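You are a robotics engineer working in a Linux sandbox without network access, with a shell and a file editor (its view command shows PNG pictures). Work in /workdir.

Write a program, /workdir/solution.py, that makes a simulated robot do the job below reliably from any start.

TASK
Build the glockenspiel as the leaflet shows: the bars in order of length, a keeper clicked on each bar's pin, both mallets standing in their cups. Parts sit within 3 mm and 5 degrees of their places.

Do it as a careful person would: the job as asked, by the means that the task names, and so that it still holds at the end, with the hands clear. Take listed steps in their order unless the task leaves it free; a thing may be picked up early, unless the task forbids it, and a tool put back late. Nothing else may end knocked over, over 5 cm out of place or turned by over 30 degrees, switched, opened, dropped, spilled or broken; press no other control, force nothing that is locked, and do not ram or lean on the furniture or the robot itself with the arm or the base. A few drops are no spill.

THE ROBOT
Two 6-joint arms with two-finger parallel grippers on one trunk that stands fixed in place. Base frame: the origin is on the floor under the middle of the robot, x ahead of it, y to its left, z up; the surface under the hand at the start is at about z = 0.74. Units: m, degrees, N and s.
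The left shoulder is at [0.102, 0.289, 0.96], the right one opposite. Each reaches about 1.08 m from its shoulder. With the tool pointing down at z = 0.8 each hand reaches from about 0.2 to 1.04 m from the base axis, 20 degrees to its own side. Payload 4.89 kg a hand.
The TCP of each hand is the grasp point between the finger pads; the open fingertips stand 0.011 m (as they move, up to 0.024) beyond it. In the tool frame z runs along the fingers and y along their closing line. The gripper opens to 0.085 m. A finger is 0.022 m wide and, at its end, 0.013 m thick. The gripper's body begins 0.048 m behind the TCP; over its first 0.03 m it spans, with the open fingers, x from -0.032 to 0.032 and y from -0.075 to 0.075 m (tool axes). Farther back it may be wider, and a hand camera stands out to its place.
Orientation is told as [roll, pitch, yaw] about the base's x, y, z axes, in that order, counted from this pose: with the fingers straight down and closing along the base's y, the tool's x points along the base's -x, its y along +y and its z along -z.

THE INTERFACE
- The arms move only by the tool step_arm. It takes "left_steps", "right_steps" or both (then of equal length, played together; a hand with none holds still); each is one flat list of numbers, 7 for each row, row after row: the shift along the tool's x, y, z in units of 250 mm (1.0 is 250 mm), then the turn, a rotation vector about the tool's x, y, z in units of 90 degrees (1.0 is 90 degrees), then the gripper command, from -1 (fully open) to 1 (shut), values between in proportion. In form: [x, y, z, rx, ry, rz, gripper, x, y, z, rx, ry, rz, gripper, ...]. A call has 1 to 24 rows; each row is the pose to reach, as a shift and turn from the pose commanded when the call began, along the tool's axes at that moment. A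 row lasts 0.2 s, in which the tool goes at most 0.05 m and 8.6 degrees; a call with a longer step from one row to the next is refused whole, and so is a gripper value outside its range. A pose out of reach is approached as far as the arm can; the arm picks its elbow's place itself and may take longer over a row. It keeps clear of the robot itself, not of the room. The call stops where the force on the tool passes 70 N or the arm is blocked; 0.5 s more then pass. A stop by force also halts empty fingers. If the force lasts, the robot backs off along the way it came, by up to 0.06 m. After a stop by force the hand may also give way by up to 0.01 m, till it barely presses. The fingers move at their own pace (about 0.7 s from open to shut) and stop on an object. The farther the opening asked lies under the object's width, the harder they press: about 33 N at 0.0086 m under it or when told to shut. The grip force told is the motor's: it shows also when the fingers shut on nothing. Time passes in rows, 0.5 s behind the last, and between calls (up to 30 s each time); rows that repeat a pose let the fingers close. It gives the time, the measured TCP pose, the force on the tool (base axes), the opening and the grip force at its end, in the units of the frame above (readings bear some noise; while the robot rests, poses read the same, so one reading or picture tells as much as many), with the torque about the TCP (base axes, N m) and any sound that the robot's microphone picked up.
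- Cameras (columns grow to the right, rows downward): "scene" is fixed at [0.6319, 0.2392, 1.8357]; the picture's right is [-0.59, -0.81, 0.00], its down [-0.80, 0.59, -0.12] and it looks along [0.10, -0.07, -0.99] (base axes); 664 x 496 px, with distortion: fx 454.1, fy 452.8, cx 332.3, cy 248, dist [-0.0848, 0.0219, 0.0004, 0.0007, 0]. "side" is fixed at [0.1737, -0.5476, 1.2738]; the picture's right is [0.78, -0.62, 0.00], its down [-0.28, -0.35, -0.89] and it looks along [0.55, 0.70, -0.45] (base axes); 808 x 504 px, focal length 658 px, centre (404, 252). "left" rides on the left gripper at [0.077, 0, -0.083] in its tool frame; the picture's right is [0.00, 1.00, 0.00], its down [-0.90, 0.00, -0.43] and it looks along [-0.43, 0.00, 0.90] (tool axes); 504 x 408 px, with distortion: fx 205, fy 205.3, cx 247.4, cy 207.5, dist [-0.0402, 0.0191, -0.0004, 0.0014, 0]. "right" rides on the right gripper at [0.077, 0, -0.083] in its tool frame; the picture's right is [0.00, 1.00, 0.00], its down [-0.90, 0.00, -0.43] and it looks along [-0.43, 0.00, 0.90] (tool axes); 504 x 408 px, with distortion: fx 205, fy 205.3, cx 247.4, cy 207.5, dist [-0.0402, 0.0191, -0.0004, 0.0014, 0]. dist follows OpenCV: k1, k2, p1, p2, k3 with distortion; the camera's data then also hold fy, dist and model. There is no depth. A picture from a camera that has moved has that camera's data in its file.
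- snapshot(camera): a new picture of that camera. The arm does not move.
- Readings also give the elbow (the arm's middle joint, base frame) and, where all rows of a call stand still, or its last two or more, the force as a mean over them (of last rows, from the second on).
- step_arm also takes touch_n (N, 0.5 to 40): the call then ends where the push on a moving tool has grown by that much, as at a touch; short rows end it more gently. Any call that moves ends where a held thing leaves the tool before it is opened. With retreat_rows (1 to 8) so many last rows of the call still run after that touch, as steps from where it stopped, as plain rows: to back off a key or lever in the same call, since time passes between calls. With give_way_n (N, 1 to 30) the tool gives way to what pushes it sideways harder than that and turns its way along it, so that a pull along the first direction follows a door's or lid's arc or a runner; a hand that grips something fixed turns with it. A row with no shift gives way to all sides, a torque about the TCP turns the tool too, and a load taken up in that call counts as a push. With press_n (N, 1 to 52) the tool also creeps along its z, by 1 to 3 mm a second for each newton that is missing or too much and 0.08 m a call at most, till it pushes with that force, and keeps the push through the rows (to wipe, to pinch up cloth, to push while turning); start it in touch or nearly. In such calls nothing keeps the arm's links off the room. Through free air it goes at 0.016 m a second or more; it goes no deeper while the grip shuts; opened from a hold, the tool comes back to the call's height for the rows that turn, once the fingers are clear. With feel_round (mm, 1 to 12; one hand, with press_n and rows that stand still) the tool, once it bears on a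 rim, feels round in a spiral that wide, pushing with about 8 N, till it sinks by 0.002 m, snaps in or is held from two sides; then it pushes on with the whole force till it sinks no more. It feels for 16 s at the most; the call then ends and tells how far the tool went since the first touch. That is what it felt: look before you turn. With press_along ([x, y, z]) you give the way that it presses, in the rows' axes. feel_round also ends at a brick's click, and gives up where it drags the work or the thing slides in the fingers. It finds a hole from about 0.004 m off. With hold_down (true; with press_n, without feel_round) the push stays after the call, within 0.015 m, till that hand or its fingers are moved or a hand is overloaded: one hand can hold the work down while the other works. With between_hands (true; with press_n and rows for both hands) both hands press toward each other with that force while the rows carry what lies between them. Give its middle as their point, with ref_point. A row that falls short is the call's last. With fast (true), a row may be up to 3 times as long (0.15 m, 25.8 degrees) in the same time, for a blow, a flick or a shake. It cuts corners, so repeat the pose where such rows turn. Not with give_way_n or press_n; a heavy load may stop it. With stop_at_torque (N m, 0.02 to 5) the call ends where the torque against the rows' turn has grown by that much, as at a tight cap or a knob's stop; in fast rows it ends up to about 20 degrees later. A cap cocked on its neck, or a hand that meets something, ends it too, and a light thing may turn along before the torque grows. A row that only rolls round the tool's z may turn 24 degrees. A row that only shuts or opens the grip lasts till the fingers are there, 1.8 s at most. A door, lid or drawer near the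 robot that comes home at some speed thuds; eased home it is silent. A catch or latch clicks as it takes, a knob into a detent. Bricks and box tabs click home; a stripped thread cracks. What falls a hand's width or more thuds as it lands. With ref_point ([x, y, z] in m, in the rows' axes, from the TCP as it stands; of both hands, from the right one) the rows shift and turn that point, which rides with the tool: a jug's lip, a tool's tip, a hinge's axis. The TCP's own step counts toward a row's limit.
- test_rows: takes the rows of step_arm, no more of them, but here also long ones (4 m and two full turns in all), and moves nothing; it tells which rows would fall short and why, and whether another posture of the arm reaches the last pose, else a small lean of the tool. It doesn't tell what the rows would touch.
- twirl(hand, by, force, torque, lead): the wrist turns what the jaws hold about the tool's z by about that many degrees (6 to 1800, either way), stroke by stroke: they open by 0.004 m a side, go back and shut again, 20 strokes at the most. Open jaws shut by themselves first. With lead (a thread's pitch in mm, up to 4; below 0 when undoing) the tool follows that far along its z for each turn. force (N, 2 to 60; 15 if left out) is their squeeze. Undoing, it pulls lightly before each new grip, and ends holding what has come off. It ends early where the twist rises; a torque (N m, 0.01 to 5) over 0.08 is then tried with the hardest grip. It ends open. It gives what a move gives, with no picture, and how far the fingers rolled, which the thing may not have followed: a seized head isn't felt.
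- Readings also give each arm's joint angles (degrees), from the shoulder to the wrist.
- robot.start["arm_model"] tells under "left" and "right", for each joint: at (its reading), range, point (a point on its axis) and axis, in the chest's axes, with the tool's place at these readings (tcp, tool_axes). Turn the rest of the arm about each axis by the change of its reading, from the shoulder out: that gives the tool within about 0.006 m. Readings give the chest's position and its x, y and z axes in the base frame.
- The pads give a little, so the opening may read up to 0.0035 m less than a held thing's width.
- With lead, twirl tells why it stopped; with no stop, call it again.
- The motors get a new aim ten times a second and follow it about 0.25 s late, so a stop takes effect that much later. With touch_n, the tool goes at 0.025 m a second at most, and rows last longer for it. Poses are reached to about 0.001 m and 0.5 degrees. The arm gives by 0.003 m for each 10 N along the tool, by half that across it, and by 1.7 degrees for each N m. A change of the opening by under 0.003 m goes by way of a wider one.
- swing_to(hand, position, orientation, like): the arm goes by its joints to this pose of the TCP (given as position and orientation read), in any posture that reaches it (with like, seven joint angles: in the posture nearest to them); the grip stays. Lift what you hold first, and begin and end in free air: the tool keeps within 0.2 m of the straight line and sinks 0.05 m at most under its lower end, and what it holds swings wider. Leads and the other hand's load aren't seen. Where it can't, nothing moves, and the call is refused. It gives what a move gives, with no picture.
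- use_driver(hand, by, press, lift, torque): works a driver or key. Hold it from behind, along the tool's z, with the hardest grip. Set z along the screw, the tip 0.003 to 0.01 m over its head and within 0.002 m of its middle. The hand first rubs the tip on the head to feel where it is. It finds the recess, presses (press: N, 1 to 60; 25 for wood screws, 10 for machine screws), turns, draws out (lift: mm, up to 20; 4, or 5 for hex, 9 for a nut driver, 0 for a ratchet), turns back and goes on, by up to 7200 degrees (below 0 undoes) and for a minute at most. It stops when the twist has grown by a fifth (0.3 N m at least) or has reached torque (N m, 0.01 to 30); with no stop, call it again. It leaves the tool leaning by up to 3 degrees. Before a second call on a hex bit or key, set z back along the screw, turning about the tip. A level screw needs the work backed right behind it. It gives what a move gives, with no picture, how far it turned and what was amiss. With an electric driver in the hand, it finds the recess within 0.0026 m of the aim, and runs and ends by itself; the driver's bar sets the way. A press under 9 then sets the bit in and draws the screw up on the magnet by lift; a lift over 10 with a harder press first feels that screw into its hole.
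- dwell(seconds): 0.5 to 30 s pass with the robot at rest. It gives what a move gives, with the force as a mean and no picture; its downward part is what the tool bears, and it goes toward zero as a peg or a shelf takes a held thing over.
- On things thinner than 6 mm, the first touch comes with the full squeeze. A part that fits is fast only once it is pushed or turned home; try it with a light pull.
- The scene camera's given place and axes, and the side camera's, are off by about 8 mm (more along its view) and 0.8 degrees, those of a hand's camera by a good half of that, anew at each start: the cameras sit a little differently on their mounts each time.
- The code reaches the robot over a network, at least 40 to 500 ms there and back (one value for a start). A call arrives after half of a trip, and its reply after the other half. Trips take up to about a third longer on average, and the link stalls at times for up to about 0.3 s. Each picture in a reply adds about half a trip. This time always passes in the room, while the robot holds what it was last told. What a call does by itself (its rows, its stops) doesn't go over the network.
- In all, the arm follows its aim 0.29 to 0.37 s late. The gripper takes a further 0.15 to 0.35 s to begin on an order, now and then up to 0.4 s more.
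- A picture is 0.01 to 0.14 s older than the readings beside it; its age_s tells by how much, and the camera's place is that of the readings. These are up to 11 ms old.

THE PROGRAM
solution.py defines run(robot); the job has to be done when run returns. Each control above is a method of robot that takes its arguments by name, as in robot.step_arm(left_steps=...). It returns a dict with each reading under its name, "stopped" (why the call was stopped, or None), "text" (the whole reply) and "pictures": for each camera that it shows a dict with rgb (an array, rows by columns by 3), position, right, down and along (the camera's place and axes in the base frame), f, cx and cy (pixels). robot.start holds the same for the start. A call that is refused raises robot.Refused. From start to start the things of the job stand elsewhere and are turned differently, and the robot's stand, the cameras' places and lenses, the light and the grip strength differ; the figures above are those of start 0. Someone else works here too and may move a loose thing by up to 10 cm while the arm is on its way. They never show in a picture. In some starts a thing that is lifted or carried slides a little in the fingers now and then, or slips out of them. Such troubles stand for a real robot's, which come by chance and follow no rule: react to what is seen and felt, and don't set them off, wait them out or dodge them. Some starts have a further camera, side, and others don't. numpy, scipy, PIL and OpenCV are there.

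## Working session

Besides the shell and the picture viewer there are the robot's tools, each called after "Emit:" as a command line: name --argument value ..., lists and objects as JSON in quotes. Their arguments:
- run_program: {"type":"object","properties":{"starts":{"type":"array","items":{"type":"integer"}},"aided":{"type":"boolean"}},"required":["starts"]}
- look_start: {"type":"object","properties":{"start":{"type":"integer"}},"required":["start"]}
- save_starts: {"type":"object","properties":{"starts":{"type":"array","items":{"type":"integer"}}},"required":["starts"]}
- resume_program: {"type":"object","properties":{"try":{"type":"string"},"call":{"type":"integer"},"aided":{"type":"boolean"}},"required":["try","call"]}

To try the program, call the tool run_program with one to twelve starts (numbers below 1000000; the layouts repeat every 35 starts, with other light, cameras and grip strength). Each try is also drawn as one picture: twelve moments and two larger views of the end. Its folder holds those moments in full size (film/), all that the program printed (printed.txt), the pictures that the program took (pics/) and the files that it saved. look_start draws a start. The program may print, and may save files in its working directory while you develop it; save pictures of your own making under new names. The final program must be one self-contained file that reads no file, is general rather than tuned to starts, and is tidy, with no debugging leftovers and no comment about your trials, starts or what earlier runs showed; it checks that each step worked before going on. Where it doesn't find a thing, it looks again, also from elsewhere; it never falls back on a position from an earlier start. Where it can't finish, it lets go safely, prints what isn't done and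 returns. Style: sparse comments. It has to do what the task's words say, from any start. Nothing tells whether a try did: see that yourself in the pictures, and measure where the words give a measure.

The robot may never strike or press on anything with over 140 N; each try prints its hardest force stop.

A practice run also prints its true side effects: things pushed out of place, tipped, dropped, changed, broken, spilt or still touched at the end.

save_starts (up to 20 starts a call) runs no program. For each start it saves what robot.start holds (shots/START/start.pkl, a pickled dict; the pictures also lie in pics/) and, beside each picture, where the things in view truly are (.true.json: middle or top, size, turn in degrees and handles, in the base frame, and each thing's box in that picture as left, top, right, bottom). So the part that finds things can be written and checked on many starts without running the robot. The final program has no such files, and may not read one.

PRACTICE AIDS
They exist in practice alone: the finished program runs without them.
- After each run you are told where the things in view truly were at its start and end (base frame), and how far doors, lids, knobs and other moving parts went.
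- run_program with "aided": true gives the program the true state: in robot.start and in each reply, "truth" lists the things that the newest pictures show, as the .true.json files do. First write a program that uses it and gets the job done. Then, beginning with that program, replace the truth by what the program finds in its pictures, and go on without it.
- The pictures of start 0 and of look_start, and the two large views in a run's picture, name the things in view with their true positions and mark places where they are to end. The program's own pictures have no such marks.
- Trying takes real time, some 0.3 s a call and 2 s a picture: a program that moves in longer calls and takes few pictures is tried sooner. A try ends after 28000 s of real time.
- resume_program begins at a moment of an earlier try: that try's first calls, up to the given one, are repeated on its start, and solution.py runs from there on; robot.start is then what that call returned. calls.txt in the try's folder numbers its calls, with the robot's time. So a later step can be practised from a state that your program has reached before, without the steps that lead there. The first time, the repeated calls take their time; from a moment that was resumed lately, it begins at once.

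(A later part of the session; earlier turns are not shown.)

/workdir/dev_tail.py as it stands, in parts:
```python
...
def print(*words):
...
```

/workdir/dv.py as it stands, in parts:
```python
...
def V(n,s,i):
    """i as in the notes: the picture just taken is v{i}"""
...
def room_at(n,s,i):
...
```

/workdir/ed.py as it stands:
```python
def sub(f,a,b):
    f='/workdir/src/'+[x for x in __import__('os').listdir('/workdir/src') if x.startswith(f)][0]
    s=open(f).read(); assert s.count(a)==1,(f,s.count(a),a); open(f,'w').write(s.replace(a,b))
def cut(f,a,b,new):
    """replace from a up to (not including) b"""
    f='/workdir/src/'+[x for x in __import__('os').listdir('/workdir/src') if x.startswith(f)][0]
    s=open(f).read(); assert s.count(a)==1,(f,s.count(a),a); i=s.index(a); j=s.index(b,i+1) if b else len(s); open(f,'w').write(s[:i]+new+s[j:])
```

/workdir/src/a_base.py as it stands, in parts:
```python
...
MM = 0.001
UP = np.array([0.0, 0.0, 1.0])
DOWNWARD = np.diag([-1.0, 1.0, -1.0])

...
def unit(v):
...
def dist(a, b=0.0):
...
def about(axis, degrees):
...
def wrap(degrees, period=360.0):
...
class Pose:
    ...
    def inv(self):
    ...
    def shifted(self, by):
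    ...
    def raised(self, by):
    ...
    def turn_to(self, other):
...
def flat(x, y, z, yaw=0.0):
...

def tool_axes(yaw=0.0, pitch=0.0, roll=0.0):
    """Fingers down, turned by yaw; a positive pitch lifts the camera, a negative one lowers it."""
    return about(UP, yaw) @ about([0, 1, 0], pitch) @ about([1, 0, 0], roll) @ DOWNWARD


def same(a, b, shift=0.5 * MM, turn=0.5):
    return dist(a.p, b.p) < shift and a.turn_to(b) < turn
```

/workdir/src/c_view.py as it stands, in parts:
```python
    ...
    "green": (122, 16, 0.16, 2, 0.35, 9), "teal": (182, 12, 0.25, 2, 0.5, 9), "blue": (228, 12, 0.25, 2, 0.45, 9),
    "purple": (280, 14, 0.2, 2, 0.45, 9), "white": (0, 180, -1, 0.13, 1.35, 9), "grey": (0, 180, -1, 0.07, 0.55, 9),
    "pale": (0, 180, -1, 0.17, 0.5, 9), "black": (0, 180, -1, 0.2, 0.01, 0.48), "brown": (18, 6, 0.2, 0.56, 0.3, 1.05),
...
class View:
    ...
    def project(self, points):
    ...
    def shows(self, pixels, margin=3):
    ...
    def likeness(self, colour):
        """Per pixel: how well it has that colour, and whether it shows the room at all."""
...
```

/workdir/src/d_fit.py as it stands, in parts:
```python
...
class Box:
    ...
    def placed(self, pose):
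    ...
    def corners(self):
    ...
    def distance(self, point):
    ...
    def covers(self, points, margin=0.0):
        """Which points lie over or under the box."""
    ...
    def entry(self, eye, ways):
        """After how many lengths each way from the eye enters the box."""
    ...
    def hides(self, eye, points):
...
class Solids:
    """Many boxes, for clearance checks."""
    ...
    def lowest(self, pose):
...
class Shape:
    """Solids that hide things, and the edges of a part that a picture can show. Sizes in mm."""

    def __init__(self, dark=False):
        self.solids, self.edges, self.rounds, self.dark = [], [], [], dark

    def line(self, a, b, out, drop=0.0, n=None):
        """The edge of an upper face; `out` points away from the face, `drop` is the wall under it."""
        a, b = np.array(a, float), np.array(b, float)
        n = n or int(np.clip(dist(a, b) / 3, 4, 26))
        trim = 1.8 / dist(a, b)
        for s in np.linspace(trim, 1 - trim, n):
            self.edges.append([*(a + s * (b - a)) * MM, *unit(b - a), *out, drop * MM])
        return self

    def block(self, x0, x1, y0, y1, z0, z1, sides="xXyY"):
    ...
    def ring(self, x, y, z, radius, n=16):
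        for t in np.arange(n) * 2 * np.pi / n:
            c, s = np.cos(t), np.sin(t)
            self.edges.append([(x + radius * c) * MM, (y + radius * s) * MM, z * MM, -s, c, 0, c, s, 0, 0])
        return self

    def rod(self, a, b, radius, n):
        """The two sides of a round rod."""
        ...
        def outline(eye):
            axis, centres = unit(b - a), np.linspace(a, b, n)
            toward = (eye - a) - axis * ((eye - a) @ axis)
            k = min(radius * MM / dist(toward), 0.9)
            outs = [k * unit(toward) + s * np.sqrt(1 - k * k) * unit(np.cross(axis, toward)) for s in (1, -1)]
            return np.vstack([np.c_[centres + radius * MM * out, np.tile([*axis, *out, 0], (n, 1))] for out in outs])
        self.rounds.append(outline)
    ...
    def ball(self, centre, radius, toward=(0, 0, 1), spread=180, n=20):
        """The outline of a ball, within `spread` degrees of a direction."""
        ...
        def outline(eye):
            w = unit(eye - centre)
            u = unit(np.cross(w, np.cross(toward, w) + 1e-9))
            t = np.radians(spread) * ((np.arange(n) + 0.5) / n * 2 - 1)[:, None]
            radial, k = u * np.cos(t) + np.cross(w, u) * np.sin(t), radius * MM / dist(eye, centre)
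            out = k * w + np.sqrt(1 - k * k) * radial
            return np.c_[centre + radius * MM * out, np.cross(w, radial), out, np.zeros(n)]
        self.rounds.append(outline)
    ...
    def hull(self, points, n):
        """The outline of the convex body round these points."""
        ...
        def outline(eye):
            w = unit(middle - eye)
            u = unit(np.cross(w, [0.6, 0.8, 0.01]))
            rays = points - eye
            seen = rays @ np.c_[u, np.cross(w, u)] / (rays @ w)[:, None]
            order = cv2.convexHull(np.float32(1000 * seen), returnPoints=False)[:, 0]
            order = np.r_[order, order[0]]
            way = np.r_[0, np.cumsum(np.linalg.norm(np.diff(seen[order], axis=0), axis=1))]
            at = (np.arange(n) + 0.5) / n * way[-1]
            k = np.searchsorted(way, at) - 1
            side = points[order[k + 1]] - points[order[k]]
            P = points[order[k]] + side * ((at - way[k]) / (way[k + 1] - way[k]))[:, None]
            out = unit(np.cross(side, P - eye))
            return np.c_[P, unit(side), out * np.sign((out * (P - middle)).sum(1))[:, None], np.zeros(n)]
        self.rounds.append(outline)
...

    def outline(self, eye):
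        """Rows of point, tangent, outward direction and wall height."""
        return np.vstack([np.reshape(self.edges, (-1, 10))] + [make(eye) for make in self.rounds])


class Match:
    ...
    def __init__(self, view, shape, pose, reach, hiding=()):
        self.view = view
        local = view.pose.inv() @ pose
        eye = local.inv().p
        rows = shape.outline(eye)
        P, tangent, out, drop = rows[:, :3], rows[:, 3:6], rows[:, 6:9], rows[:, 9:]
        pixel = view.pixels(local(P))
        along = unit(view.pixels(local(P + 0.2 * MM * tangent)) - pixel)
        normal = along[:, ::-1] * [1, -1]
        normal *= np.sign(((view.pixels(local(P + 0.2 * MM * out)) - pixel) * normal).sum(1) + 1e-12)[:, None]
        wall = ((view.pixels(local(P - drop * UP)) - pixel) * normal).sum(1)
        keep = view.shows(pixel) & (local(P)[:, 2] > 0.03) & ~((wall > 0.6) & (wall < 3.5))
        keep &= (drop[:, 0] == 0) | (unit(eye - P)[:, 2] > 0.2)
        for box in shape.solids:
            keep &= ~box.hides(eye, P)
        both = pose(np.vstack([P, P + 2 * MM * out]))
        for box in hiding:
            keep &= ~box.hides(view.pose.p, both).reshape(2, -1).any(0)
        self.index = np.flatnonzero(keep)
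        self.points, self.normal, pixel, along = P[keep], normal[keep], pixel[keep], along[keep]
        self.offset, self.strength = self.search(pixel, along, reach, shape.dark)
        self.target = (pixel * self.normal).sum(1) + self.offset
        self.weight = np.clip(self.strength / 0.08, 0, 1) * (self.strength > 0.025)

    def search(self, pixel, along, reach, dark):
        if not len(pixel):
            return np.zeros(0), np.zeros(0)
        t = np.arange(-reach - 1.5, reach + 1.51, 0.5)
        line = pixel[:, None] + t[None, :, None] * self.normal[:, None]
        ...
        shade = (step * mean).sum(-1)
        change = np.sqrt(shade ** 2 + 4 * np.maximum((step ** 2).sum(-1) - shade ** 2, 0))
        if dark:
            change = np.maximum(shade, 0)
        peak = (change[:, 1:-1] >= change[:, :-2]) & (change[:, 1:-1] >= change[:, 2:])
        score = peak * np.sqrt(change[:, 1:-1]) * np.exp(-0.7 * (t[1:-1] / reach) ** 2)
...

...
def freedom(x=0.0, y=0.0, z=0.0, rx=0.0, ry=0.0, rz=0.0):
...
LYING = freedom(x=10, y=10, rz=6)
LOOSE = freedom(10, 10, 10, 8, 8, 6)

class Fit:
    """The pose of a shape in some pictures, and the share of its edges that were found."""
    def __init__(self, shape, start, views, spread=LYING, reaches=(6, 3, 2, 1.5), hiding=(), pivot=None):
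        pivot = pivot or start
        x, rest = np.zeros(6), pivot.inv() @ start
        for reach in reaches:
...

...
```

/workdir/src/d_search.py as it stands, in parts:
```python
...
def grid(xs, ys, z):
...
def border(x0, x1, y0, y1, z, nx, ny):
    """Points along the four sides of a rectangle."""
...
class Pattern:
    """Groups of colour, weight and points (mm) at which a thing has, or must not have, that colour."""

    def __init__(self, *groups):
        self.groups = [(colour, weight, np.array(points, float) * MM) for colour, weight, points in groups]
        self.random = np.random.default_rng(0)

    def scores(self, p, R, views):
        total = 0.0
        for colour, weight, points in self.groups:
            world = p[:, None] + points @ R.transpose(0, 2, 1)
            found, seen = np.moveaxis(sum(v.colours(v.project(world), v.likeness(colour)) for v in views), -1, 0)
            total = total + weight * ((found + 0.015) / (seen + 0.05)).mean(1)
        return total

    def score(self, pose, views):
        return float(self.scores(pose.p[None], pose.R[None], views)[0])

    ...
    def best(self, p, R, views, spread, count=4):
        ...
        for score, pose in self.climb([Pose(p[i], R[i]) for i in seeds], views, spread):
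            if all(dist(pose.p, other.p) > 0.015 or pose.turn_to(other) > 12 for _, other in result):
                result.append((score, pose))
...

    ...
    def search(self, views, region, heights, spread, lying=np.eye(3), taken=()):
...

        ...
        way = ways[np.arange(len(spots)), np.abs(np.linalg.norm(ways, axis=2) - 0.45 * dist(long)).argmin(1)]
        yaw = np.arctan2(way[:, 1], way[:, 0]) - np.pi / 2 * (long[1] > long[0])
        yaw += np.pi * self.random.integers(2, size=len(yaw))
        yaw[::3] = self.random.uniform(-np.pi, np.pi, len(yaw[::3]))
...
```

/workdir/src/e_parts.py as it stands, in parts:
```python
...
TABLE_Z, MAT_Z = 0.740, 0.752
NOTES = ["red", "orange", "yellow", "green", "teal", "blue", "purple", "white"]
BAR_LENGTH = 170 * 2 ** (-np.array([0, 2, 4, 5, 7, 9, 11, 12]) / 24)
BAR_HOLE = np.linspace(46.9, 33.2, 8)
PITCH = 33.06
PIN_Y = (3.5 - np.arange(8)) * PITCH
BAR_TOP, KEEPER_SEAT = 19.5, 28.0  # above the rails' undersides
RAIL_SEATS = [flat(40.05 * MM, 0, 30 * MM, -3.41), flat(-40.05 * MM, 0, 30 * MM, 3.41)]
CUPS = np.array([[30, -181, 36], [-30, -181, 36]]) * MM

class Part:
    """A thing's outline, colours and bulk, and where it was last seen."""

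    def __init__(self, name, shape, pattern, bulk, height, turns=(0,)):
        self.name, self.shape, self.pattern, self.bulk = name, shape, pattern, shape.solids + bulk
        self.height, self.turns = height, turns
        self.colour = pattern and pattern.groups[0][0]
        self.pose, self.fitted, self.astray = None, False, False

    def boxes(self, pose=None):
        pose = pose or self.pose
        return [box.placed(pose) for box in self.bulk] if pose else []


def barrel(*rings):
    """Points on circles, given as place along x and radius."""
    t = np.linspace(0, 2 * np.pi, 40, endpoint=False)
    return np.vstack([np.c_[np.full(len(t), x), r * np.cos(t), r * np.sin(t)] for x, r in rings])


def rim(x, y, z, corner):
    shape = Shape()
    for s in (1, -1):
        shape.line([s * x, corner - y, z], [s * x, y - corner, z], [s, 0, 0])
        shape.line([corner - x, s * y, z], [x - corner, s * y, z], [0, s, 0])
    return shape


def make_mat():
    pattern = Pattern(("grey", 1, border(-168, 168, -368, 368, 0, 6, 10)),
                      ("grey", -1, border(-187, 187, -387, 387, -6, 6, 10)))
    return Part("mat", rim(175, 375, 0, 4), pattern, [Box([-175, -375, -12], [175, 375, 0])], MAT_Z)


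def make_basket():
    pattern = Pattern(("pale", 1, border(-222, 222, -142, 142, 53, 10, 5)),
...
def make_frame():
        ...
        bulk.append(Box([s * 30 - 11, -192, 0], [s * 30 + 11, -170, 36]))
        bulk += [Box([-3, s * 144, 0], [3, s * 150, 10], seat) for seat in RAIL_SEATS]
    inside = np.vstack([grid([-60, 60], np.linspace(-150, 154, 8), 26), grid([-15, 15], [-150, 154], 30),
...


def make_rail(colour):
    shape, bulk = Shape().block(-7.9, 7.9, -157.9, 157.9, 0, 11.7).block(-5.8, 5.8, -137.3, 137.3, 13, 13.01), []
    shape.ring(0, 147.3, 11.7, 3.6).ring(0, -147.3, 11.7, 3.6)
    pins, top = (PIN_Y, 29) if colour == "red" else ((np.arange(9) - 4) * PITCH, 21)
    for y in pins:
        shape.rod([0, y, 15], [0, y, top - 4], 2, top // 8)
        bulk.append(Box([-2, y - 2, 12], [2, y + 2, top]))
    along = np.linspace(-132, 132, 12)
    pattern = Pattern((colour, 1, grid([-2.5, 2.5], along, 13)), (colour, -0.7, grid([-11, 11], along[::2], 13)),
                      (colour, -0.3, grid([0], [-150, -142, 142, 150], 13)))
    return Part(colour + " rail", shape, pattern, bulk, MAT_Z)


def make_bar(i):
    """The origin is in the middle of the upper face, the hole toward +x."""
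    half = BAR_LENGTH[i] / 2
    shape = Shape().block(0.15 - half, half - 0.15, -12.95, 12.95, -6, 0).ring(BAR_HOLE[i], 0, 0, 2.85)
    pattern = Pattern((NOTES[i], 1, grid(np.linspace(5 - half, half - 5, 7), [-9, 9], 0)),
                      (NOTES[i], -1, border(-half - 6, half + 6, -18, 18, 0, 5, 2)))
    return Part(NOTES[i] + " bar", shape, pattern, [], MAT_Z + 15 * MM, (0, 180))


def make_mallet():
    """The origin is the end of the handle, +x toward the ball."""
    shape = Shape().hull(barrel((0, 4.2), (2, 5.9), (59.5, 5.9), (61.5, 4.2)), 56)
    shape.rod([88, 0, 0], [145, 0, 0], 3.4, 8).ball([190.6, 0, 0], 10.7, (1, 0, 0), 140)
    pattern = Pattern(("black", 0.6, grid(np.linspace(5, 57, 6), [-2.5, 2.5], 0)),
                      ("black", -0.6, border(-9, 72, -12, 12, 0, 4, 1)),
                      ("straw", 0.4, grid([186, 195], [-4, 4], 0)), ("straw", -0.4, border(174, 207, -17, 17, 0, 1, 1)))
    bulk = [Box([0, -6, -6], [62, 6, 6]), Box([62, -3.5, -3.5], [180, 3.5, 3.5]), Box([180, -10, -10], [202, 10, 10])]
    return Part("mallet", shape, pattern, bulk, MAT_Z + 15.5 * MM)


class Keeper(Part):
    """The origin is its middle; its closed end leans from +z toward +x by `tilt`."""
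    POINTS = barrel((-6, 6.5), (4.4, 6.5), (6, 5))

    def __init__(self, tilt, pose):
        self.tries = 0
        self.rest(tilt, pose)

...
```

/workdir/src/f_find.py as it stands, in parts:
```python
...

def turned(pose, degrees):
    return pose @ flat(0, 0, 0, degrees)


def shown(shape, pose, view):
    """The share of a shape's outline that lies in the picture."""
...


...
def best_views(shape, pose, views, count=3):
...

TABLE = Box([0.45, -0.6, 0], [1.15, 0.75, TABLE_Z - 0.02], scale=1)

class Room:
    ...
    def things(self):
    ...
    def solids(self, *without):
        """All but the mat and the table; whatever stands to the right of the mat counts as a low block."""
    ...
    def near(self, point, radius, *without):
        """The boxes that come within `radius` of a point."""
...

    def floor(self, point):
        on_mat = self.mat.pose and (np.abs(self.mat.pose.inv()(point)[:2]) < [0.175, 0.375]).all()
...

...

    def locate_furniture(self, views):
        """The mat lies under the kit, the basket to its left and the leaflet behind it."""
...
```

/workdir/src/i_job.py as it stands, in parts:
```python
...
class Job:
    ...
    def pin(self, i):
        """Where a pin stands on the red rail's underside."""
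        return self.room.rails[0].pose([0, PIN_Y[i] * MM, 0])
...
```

View /workdir/my/a.png

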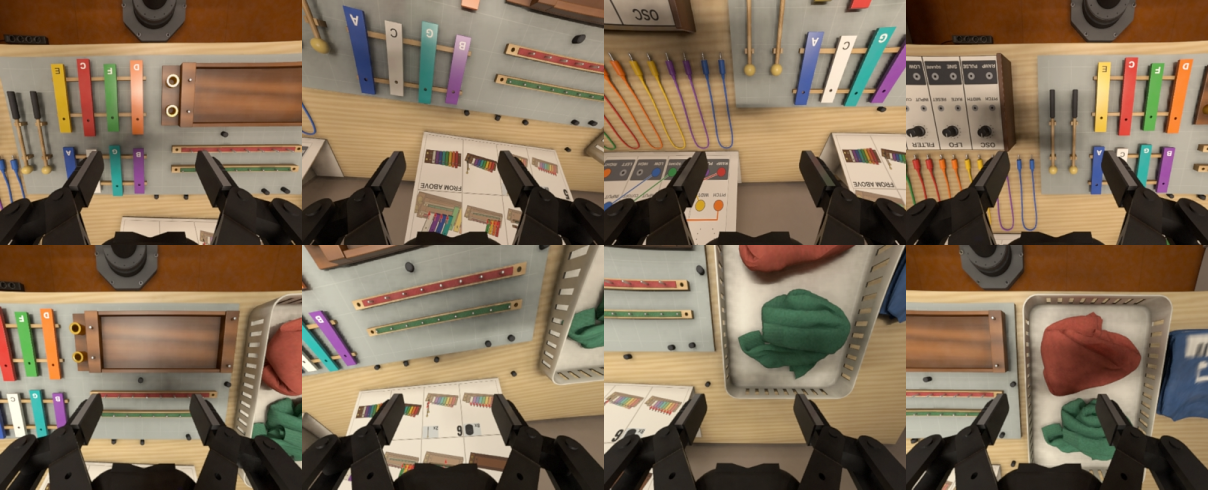

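```bash
cd /workdir && cp -r src my/src_016 && cat > t.py <<'E'
from ed import *
# base
sub('a_','''UP = np.array([0.0, 0.0, 1.0])
''','''AHEAD, LEFT, UP = np.eye(3)
''')
sub('a_','''about([0, 1, 0], pitch) @ about([1, 0, 0], roll) @ DOWNWARD''','''about(LEFT, pitch) @ DOWNWARD''')
sub('a_','def tool_axes(yaw=0.0, pitch=0.0, roll=0.0):','def tool_axes(yaw=0.0, pitch=0.0):')
sub('a_','''def same(a, b,''','''def withdrawn(tool, by):
    """The tool moved upward in the plane of its pads."""
    closing = tool.R[:, 1]
    return tool.shifted(by * unit(UP - closing[2] * closing))


def turned(pose, degrees, axis=UP):
    return pose @ Pose(R=about(axis, degrees))


def same(a, b,''')
cut('f_','def turned(pose, degrees):','def shown(','')
sub('c_','"white": (0, 180, -1, 0.13, 1.35, 9)','"white": (0, 180, -1, 0.13, 1.3, 9)')
# shapes
sub('d_fit','''    def outline(self, eye):
        """Rows of point''','''    def include(self, other, pose):
        """Adds another shape that lies level at a pose."""
        def outline(eye):
            rows = other.outline(pose.inv()(eye))
            return np.c_[pose(rows[:, :3]), rows[:, 3:6] @ pose.R.T, rows[:, 6:9] @ pose.R.T, rows[:, 9]]
        self.rounds.append(outline)
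        self.solids += [box.placed(pose) for box in other.solids]
        return self

    def outline(self, eye):
        """Rows of point''')
sub('d_fit','''        pivot = pivot or start
''','''        pivot = pivot or flat(*start.p, start.yaw)
''')
sub('d_fit','LOOSE = freedom(10, 10, 10, 8, 8, 6)','LOOSE = freedom(10, 10, 10, 12, 8, 6)')
# search
cut('d_search','    def scores(self','    def score(self','''    def scores(self, p, R, views):
        facing = [np.clip((unit(v.pose.p - p) * R[:, :, 2]).sum(1) / 0.3, 0, 1)[:, None, None] for v in views]
        total = 0.0
        for colour, weight, points in self.groups:
            world = p[:, None] + points @ R.transpose(0, 2, 1)
            shown = sum(f * v.colours(v.project(world), v.likeness(colour)) for f, v in zip(facing, views))
            total = total + weight * ((shown[..., 0] + 0.015) / (shown[..., 1] + 0.05)).mean(1)
        return total

''')
cut('d_search','    def search(self',None,'''    def search(self, views, region, height=None, taken=()):
        """Searches where a region shows the first colour, but not in the boxes that are taken.

        The thing lies level at the height, or anyhow if none is given."""
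        colour, _, points = self.groups[0]
        spots = region.pose(self.random.uniform(region.low, region.high, (60000 if height else 150000, 3)))
        spots[:, 2] = height + points[:, 2].mean() if height else self.random.uniform(TABLE_Z, MAT_Z + 0.07, len(spots))
        found, seen = sum(v.colours(v.project(spots), v.likeness(colour)) for v in views).T
        chance = (found / (seen + (0.05 if height else 0.5))).astype(float) ** 3 + 1e-9
        for box in taken:
            chance[box.covers(spots, 4 * MM) & (box.distance(spots) < 0.012)] = 1e-12
        spots = self.random.choice(spots, 3000 if height else 6000, p=chance / chance.sum())

        # Two spots on a long thing tell its direction.
        count, long = len(spots), np.ptp(points, axis=0) * [1, 1, 0]
        ways = spots[self.random.integers(count, size=(count, 30))] - spots[:, None]
        way = unit(ways[np.arange(count), np.abs(np.linalg.norm(ways, axis=2) - 0.45 * dist(long)).argmin(1)])
        yaw = np.arctan2(way[:, 1], way[:, 0]) - np.pi / 2 * (long[1] > long[0])
        yaw[::3] = self.random.uniform(-np.pi, np.pi, len(yaw[::3]))
        roll = self.random.choice(np.radians([0, 0, 0, 40, -40, 85, -85]), count) * (not height and self.rolls)
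        R = Rotation.from_euler("ZYX", np.c_[yaw, -np.arcsin(way[:, 2]), roll]).as_matrix()
        R[1::2] = R[1::2] @ about(UP, 180)
        p = spots - np.einsum("nij,nj->ni", R, self.random.choice(points, count))
        return self.best(p, R, views, LYING if height else LOOSE)

''')
sub('d_search','''    def __init__(self, *groups):
''','''    def __init__(self, *groups, rolls=False):
        self.rolls = rolls
''')
sub('d_search','''pose.turn_to(other) > 12 for''','''pose.turn_to(other) > 20 for''')
# parts: rails now lie along their x axis
sub('e_','RAIL_SEATS = [flat(40.05 * MM, 0, 30 * MM, -3.41), flat(-40.05 * MM, 0, 30 * MM, 3.41)]','RAIL_SEATS = [flat(40.05 * MM, 0, 30 * MM, 90 - 3.41), flat(-40.05 * MM, 0, 30 * MM, 90 + 3.41)]')
sub('e_','PIN_Y = (3.5 - np.arange(8)) * PITCH','PINS = {"red": (3.5 - np.arange(8)) * PITCH, "green": (4 - np.arange(9)) * PITCH}')
sub('e_','[Box([-3, s * 144, 0], [3, s * 150, 10], seat)','[Box([s * 144, -3, 0], [s * 150, 3, 10], seat)')
cut('e_','class Part:','def barrel','''class Part:
    """A thing's outline, colours and bulk, and where it was last seen."""

    def __init__(self, name, shape, pattern, bulk, height, turns=(0,)):
        self.name, self.shape, self.pattern, self.bulk = name, shape, pattern, shape.solids + bulk
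        self.height, self.turns = height, turns
        self.colour = pattern and pattern.groups[0][0]
        self.pose, self.fitted, self.astray = None, False, False

    def boxes(self, pose=None):
        pose = pose or self.pose
        return [box.placed(pose) for box in self.bulk] if pose else []

    def edges(self):
        return self.shape


class Stick(Part):
    """A part that is long in x. `middle` is where it balances, `section` its width and height there."""

    def __init__(self, *arguments, silhouette, middle, section, length):
        super().__init__(*arguments)
        self.silhouette, self.middle, self.section, self.length = silhouette, np.array(middle) * MM, section, length * MM

    def edges(self):
        return self.shape if self.pose.tilt < 30 else self.silhouette

    def roll(self):
        return float(np.degrees(np.arctan2(self.pose.R[2, 1], self.pose.R[2, 2])))

    def rolled(self, pose, degrees):
        return pose @ Pose(self.middle, about(AHEAD, degrees)) @ Pose(-self.middle)


''')
cut('e_','def make_rail','class Keeper','''def make_rail(colour):
    shape = Shape().block(-157.9, 157.9, -7.9, 7.9, 0, 11.7).block(-137.3, 137.3, -5.8, 5.8, 13, 13.01)
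    shape.ring(147.3, 0, 11.7, 3.6).ring(-147.3, 0, 11.7, 3.6)
    silhouette, bulk = Shape().hull(shape.solids[0].corners() / MM, 110), []
    silhouette.solids, top = shape.solids[:1], 29 if colour == "red" else 21
    for x in PINS[colour]:
        for outline in (shape, silhouette):
            outline.rod([x, 0, 15], [x, 0, top - 4], 2, top // 8)
        bulk.append(Box([x - 2, -2, 12], [x + 2, 2, top]))
    along = np.linspace(-132, 132, 12)
    pattern = Pattern((colour, 1, grid(along, [-2.5, 2.5], 13)), (colour, -0.7, grid(along[::2], [-11, 11], 13)),
                      (colour, -0.3, grid([-150, -142, 142, 150], [0], 13)), rolls=True)
    return Stick(colour + " rail", shape, pattern, bulk, MAT_Z,
                 silhouette=silhouette, middle=(0, 0, 6.3), section=(16, 12.6), length=316)


def make_bar(i):
    """The origin is in the middle of the lettered face, the hole toward +x."""
    half = BAR_LENGTH[i] / 2
    shape = Shape().block(0.15 - half, half - 0.15, -12.95, 12.95, -6, 0).ring(BAR_HOLE[i], 0, 0, 2.85)
    pattern = Pattern((NOTES[i], 1, grid(np.linspace(5 - half, half - 5, 7), [-9, 9], 0)),
                      (NOTES[i], -1, border(-half - 6, half + 6, -18, 18, 0, 5, 2)), rolls=True)
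    return Stick(NOTES[i] + " bar", shape, pattern, [], MAT_Z + 15 * MM, (0, 180),
                 silhouette=Shape().hull(shape.solids[0].corners() / MM, 90), middle=(0, 0, -3), section=(26, 6), length=2 * half)


def make_mallet():
    """The origin is the end of the handle, +x toward the ball."""
    shape = Shape().hull(barrel((0, 4.2), (2, 5.9), (59.5, 5.9), (61.5, 4.2)), 56)
    shape.rod([88, 0, 0], [145, 0, 0], 3.4, 8).ball([190.6, 0, 0], 10.7, (1, 0, 0), 140)
    pattern = Pattern(("black", 0.6, grid(np.linspace(5, 57, 6), [-2.5, 2.5], 0)),
                      ("black", -0.6, border(-9, 72, -12, 12, 0, 4, 1)),
                      ("straw", 0.4, grid([186, 195], [-4, 4], 0)), ("straw", -0.4, border(174, 207, -17, 17, 0, 1, 1)))
    bulk = [Box([0, -6, -6], [62, 6, 6]), Box([62, -3.5, -3.5], [180, 3.5, 3.5]), Box([180, -10, -10], [202, 10, 10])]
    return Stick("mallet", shape, pattern, bulk, MAT_Z + 15.5 * MM,
                 silhouette=shape, middle=(105, 0, 0), section=(7, 7), length=210)


''')
sub('d_search','''        yaw = np.arctan2(way[:, 1], way[:, 0]) - np.pi / 2 * (long[1] > long[0])
''','''        yaw = np.arctan2(way[:, 1], way[:, 0]) - np.pi / 2 * (long[1] > long[0])
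''')
# room
cut('f_','    def floor(self, point):','    def locate_furniture','''    def surface(self, point):
        """The point of the highest thing under a place."""
        top = np.r_[point[:2], MAT_Z + 0.052]
        depths = [box.entry(top, -UP[None])[0] for box in self.boxes(self.leaflet)]
        return top - UP * np.clip(min(depths), 0, top[2] - TABLE_Z)

    def note_racks(self):
        bars = [bar.pose for bar in self.bars if bar.pose and abs(bar.pose.p[2] - bar.height) < 2 * MM]
        for pose in bars:
            reach = 57 if any(dist(pose([0, 0.057, 0]), other.p) < 0.01 for other in bars) else 21
            self.racks += [Box([s * 31, -21, -15], [s * 49, reach, -6], pose) for s in (1, -1)]
        for mallet in self.mallets:
            if mallet.pose and abs(mallet.pose.p[2] - mallet.height) < 2 * MM:
                self.racks += [Box([x - 5, -8, -15], [x + 5, 8, 2], mallet.pose) for x in (75, 162)]

    def hiding(self, part, *without):
        return self.near(part.pose.p, 0.25, part, self.mat, *without)

    def refit(self, part, views, spread=LYING, hiding=(), reaches=(6, 3, 2, 1.5)):
        """Corrects a part's pose; False if the pictures show that it is not there."""
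        fit = Fit(part.edges(), part.pose, views, spread, reaches, self.hiding(part) + list(hiding))
        if fit.share > 0.5:
            part.pose = fit.pose
        part.fit = fit
        return fit.share > 0.5 or fit.count < 10

    def choose(self, part, options, views, loose=False):
        """Takes the rough pose that the edges and colours bear out best; False if there is none."""
        shape, turns, spread = (part.silhouette, [0], LOOSE) if loose else (part.shape, part.turns, LYING)
        best = (0.8 if part is self.basket else 0.95 if loose else 1.1, None)
        for score, rough in options:
            if score < 0.3 or best[0] > 1.6:
                continue
            good = best_views(shape, rough, views, 4)
            for turn, reaches in itertools.product(turns, [(3, 2, 1.5), (8, 5, 3, 2, 1.5)]):
                fit = Fit(shape, turned(rough, turn), good, spread, reaches)
                value = fit.share + part.pattern.score(fit.pose, good)
                if value > best[0] and fit.share > 0.35:
                    best = (value, fit.pose)
        part.pose, part.value = best[1], best[0]
        return part.pose is not None

    def locate(self, part, views, region=TABLE, loose=False):
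        """Searches the pictures for a part, lying as it came or (loose) anyhow."""
        alike = [t for t in self.things() if t.pose and t is not part and t.colour == part.colour]
        taken = [box for thing in [*alike, self.basket, self.leaflet] for box in thing.boxes()]
        options = part.pattern.search(views, region, None if loose else part.height, taken)
        options = [o for o in options if all(not same(o[1], t.pose, 0.012, 180) for t in alike if t.name == part.name)]
        return self.choose(part, options, views, loose)

    def settle(self, part, views):
        """Finds from close pictures just how a loose part lies; False if it is not there."""
        hiding, start = self.hiding(part), part.pose
        rolls = (0, 20, -20, 45, -45, 90) if part in self.bars else (0, 30, -30) if part in self.rails else (0,)
        fits = [Fit(part.silhouette, part.rolled(start, roll), views, LOOSE, hiding=hiding) for roll in rolls]
        fit = max(fits, key=lambda f: f.closeness + 0.3 * part.pattern.score(f.pose, views) * (part in self.rails))
        part.fit = fit
        if fit.share < 0.45:
            return False
        part.pose = fit.pose
        if part in self.mallets or (part in self.bars and part.pose.tilt > 90):
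            part.pose = part.rolled(part.pose, -part.roll() if part in self.mallets else 180)
        if part.pose.tilt < 30:
            fits = [Fit(part.shape, turned(part.pose, turn), views, LOOSE / 3, (3, 2, 1.5), hiding) for turn in part.turns]
            part.pose = max(fits, key=lambda f: f.closeness).pose
        if part in self.bars:
            options = [part.rolled(turned(part.pose, turn), roll) for turn in (0, 180) for roll in (0, 180)]
            marks = [lettering(part, pose, views, hiding) for pose in options]
            part.marks = marks
            part.pose = options[np.nanargmax(marks)] if np.nanmax([*marks, 0]) > 0.08 else options[1]
        if part not in self.mallets and abs(part.pose.R[2, 0]) < 0.02 and abs(wrap(part.roll(), 90)) < 5:
            level = about(UP, part.pose.yaw) @ about(AHEAD, 90 * round(part.roll() / 90))
            part.pose = Pose(part.pose(part.middle), level) @ Pose(-part.middle)
            under = Solids(part.boxes()).lowest(Pose())
            for floor in (TABLE_Z, MAT_Z, MAT_Z + 9 * MM):
                part.pose = part.pose.raised((floor - under) * (abs(floor - under) < 1.8 * MM))
        return True

''')
sub('f_','''TABLE = Box(''','''def lettering(bar, pose, views, hiding):
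    """The share of the letter's place that stands out from the bar's colour; nan if no picture shows it."""
    x = 15 - bar.length / MM / 2
    steps = np.linspace(-5.5, 5.5, 9)
    points, shares = pose(np.vstack([grid(x + steps, steps, 0), grid(x + steps, [-9.5, 9.5], 0)]) * MM), []
    for view in views:
        pixels = view.project(points)
        if (unit(view.pose.p - points[40]) @ pose.R[:, 2] > 0.3 and view.shows(pixels).all()
                and not any(box.hides(view.pose.p, points).any() for box in hiding)):
            colours = view.colours(pixels)
            ground = np.median(colours[81:], axis=0)
            shares.append((np.abs(colours[:81] - ground).max(1) > 0.16 * ground.max() + 8).mean())
    return np.median(shares) if shares else np.nan


TABLE = Box(''')
E
python3 t.py; cat > t2.py <<'E'
from dv import *
import warnings
def tr(v,name): return [(t.get('middle') or t.get('top'),t.get('turn')) for t in (v.log['truth'] or []) if name in t['name']]
for s,name,idx in ((32,'red bar',(24,25)),(32,'red bar',(28,29)),(27,'teal bar',(42,43)),(27,'teal bar',(44,45)),(27,'green bar',(34,35)),(34,'red bar',(29,30)),(34,'red bar',(31,32)),(34,'yellow bar',(45,46)),(34,'yellow bar',(47,48)),(34,'red rail',(18,19)),(1,'red rail',(18,19))):
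    r=room_at(16,s,idx[0]); vs=[V(16,s,i) for i in idx]
    for rail in r.rails: rail.pose=turned(rail.pose,90)
    part=[t for t in r.things() if t.name==name][0]; last=part.pose; part.pose=None
    t=time.time(); ok=r.locate(part,vs,Box([-200,-200,0],[200,200,0],Pose(last.p)),True); t1=time.time()-t
    print(s,name,ok,round(part.value,2),part.pose,round(t1,1),end=' ')
    if ok: print(r.settle(part,vs),round(part.fit.share,2),part.pose,np.round(getattr(part,'marks',0),2),round(time.time()-t,1))
    print('     ',tr(vs[-1],name.replace(' bar',' note').replace(' rail',' felt')))
E
python3 t2.py
```

```text
32 red bar True 1.53 <[657.4 -26.7 757. ] [ 0.3 -0.4 16.1]> 0.7 True 0.97 <[657.4 -23.  752. ] [-179.6    0.    -0. ]> [ 0. nan  0. nan] 1.1
      [(None, None)]
32 red bar True 1.83 <[657.6 -22.4 758.2] [-180.    -0.3    0.6]> 1.8 True 0.9 <[657.9 -22.2 752.5] [-179.9   -0.6   -7.1]> [ 0. nan  0. nan] 2.2
      [(None, None)]
27 teal bar True 1.64 <[761.3  99.7 778.3] [ 3.4 15.1 16.4]> 0.9 True 0.94 <[760.4 100.1 777.5] [ 3.3 16.  12.4]> [0.91  nan 0.    nan] 1.3
      [(None, None)]
27 teal bar True 1.92 <[760.7 100.2 776.2] [ 3.3 15.7 12.9]> 0.4 True 0.94 <[760.9 101.3 775.1] [ 3.2 15.8 -5.1]> [0.77  nan 0.    nan] 0.9
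      [(None, None)]
27 green bar True 1.58 <[658.4 -20.9 767. ] [-178.1    1.9  -14.1]> 0.9 True 0.97 <[658.4 -20.8 766.4] [ 2.1 -1.9 12. ]> [0.64  nan 0.    nan] 1.3
      [(None, None)]
34 red bar True 1.68 <[717.3 232.1 787.4] [-179.7    2.6   33.5]> 1.1 True 0.86 <[716.2 231.7 791.3] [ 1.6 -4.7  6.5]> [0.    nan 0.36  nan] 1.5
      [(None, None)]
34 red bar True 1.76 <[711.7 238.1 802.6] [ -1.3  -0.1 -15.1]> 1.0 True 0.8 <[712.9 238.2 803.4] [ -1.4  -0.1 -18. ]> [0.43  nan  nan  nan] 1.4
      [(None, None)]
34 yellow bar True 1.64 <[708.  240.5 794.5] [  8.9  -1.2 -12.5]> 0.4 True 0.93 <[706.  241.3 801. ] [ 8.8 -0.4 10.6]> [0.46  nan 0.    nan] 0.8
      [(None, None)]
34 yellow bar True 1.84 <[705.5 242.6 801.3] [ 8.9  0.2 -3.1]> 0.4 True 0.92 <[705.5 241.8 801.8] [ 8.8 -0.2 13.3]> [0.46  nan 0.    nan] 0.9
      [(None, None)]
34 red rail True 1.7 <[827.7 386.4 750.4] [-89.6  -0.4   3.3]> 0.5 True 0.69 <[826.6 386.5 752. ] [-89.5   0.    0. ]> 0 0.8
      [(None, None)]
1 red rail True 1.57 <[784.2 145.5 736.8] [-94.   -7.3   2.1]> 1.5 True 0.68 <[778.6 141.2 742.4] [-92.2  -3.4 -20.2]> 0 1.9
      [(None, None)]
```

```bash
cd /workdir && cat > t3.py <<'E'
from dv import *
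for s,i,n in ((27,45,'teal'),(32,29,'red note'),(34,32,'red note'),(34,48,'yellow')):
    v=V(16,s,i); print([t for t in v.log['truth'] if n in t['name']])
E
python3 t3.py
```

```text
[{'name': 'teal note bar', 'centre': [0.761, 0.102, 0.773], 'size': [0.026, 0.139, 0.006], 'yaw': -87.0, 'tilt': 15, 'foot_top_z': [0.752, 0.795]}]
[{'name': 'red note bar', 'centre': [0.658, -0.024, 0.755], 'size': [0.026, 0.17, 0.006], 'yaw': 90.0, 'tilt': 180, 'foot_top_z': [0.752, 0.758]}]
[{'name': 'red note bar', 'centre': [0.716, 0.238, 0.797], 'size': [0.026, 0.17, 0.006], 'yaw': -91.0, 'tilt': 0, 'foot_top_z': [0.794, 0.8]}]
[{'name': 'yellow note bar', 'centre': [0.706, 0.244, 0.798], 'size': [0.026, 0.152, 0.006], 'yaw': -81.0, 'tilt': 4, 'foot_top_z': [0.793, 0.803]}]
```

```bash
cd /workdir && cat > t.py <<'E'
from ed import *
sub('d_fit','''    def __init__(self, dark=False):
        self.solids, self.edges, self.rounds, self.dark = [], [], [], dark
''','''    def __init__(self, dark=False, blurred=False):
        self.solids, self.edges, self.rounds = [], [], []
        self.dark, self.blurred = dark, blurred
''')
sub('d_fit','*out, drop * MM])','*out, 0, 0, -drop * MM])')
sub('d_fit','-s, c, 0, c, s, 0, 0])','-s, c, 0, c, s, 0, 0, 0, 0])')
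sub('d_fit','np.tile([*axis, *out, 0], (n, 1))','np.tile([*axis, *out, 0, 0, 0], (n, 1))')
sub('d_fit','np.cross(w, radial), out, np.zeros(n)]','np.cross(w, radial), out, np.zeros((n, 3))]')
sub('d_fit','[:, None], np.zeros(n)]','[:, None], np.zeros((n, 3))]')
sub('d_fit','''            rows = other.outline(pose.inv()(eye))
            return np.c_[pose(rows[:, :3]), rows[:, 3:6] @ pose.R.T, rows[:, 6:9] @ pose.R.T, rows[:, 9]]
''','''            return other.outline(pose.inv()(eye)) @ np.kron(np.eye(4), pose.R.T) + np.r_[pose.p, np.zeros(9)]
''')
sub('d_fit','"""Adds another shape that lies level at a pose."""\n        def','def')
sub('d_fit','''    def include(self''','''    def cuboid(self, box):
        """The edges of that face of a box which shows most."""
        half, middle, axes = (box.high - box.low) / 2, (box.high + box.low) / 2, np.eye(3)

        def outline(eye):
            k, rows = np.argmax(np.abs(eye - middle) / half), []
            face = np.sign(eye - middle)[k] * half[k] * axes[k]
            for (i, j), s in itertools.product(itertools.permutations({0, 1, 2} - {k}), (1, -1)):
                t = np.linspace(-1, 1, int(np.clip(half[j] / MM, 3, 26)))[:, None] * (half[j] - 1.8 * MM)
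                points = middle + face + s * half[i] * axes[i] + t * axes[j]
                rows.append(np.c_[points, np.tile([*axes[j], *(s * axes[i]), *(-2 * face)], (len(t), 1))])
            return np.vstack(rows)
        self.rounds.append(outline)
        self.solids.append(box)
        return self

    def include(self''')
sub('d_fit','outward direction and wall height."""','outward direction and the way down the wall."""')
sub('d_fit','(-1, 10))]','(-1, 12))]')
sub('d_fit','''        wall = ((view.pixels(local(P - drop * UP)) - pixel) * normal).sum(1)
        keep = view.shows(pixel) & (local(P)[:, 2] > 0.03) & ~((wall > 0.6) & (wall < 3.5))
        keep &= (drop[:, 0] == 0) | (unit(eye - P)[:, 2] > 0.2)
''','''        wall = ((view.pixels(local(P + drop)) - pixel) * normal).sum(1)
        narrow = (wall > 0.6) & (wall < 3.5)
        keep = view.shows(pixel) & (local(P)[:, 2] > 0.03) & (shape.blurred | ~narrow)
        keep &= ~drop.any(1) | ((unit(P - eye) * unit(drop)).sum(1) > 0.2)
''')
sub('d_fit','''        self.offset, self.strength = self.search(pixel, along, reach, shape.dark)
''','''        brighter = np.where(narrow & (wall > 1.3), -1, shape.dark)[keep]
        self.offset, self.strength = self.search(pixel, along, reach, brighter)
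''')
sub('d_fit','''    def search(self, pixel, along, reach, dark):
''','''    def search(self, pixel, along, reach, brighter):
        """The nearest strong edges; `brighter` is 1 or -1 where their outer side is known to be brighter or darker."""
''')
sub('d_fit','''        if dark:
            change = np.maximum(shade, 0)
''','''        change = np.where(brighter[:, None] == 0, change, np.maximum(brighter[:, None] * shade, 0))
''')
sub('e_','''    silhouette, bulk = Shape().hull(shape.solids[0].corners() / MM, 110), []
    silhouette.solids, top = shape.solids[:1], 29 if colour == "red" else 21
''','''    rough, bulk, top = Shape(blurred=True).cuboid(shape.solids[0]), [], 29 if colour == "red" else 21
''')
sub('e_','(shape, silhouette):','(shape, rough):')
sub('e_','silhouette=silhouette, middle=(0, 0, 6.3)','rough=rough, middle=(0, 0, 6.3)')
sub('e_','silhouette=Shape().hull(shape.solids[0].corners() / MM, 90)','rough=Shape(blurred=True).cuboid(shape.solids[0])')
sub('e_','silhouette=shape,','rough=shape,')
sub('e_','*arguments, silhouette, middle','*arguments, rough, middle')
sub('e_','''self.silhouette, self.middle, self.section, self.length = silhouette,''','''self.rough, self.middle, self.section, self.length = rough,''')
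sub('e_','else self.silhouette','else self.rough')
sub('e_','''"""A part that is long in x. `middle` is where it balances, `section` its width and height there."""''','''"""A part that is long in x. `rough` is its outline however it lies; `section` is its width and height in the middle."""''')
sub('f_','(part.silhouette, [0], LOOSE)','(part.rough, [0], LOOSE)')
sub('f_','Fit(part.silhouette,','Fit(part.rough,')
E
python3 t.py; python3 t2.py | grep -v None
```

```text
32 red bar True 1.67 <[657.3 -23.7 757.6] [ 0.4 -0.4  4.2]> 0.6 True 0.97 <[657.4 -22.9 752. ] [-179.6    0.    -0. ]> [ 0. nan  0. nan] 1.0
32 red bar True 1.92 <[657.9 -22.7 758.3] [-180.    -0.7   -1.4]> 1.0 True 0.96 <[657.8 -22.6 752. ] [-180.    0.    0.]> [ 0. nan  0. nan] 1.5
27 teal bar True 1.94 <[760.2 100.5 775.7] [ 3.5 15.   1.3]> 0.8 True 0.97 <[760.4 100.6 775.9] [ 3.2 15.4  1.9]> [0.95  nan 0.    nan] 1.3
27 teal bar True 1.89 <[759.8 100.9 774.6] [ 3.5 14.3  0. ]> 0.4 True 0.9 <[761.  101.  774.8] [ 3.3 15.6  0. ]> [0.75  nan 0.    nan] 1.0
27 green bar True 1.77 <[658.3 -18.4 766.7] [-177.9    2.1    0.3]> 0.9 True 0.98 <[658.3 -18.5 766.5] [ 2.1 -1.9  0.3]> [0.83  nan 0.    nan] 1.3
34 red bar True 1.89 <[715.4 236.6 798.8] [178.9   0.    1. ]> 1.2 True 0.92 <[715.9 236.6 799.2] [-1.2  0.   0. ]> [0.68  nan 0.    nan] 1.6
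34 red bar True 1.67 <[710.7 236.8 802.6] [-1.8 -2.4  0.7]> 0.5 True 0.7 <[711.1 236.7 802.8] [-1.8 -2.   0.9]> [0.4 nan nan nan] 0.9
34 yellow bar True 1.86 <[705.1 242.1 800.9] [-170.8    2.2   -1.2]> 0.3 True 0.97 <[705.7 242.1 800.7] [8.7 0.  0. ]> [0.43  nan 0.    nan] 0.8
34 yellow bar True 1.89 <[705.2 242.2 800.5] [ 8.7 -0.7  2.7]> 0.3 True 0.97 <[705.4 242.4 800.8] [8.7 0.  0. ]> [0.51  nan 0.    nan] 1.0
34 red rail True 1.86 <[823.9 386.5 752.6] [-89.6   0.   -6.9]> 0.5 True 0.91 <[824.7 386.6 752.6] [-89.6   0.   -5.8]> 0 0.8
1 red rail True 1.83 <[773.8 143.8 752.1] [-90.3  -0.1  -6. ]> 0.5 True 0.86 <[775.3 143.7 752. ] [-90.2   0.    0. ]> 0 0.8
```

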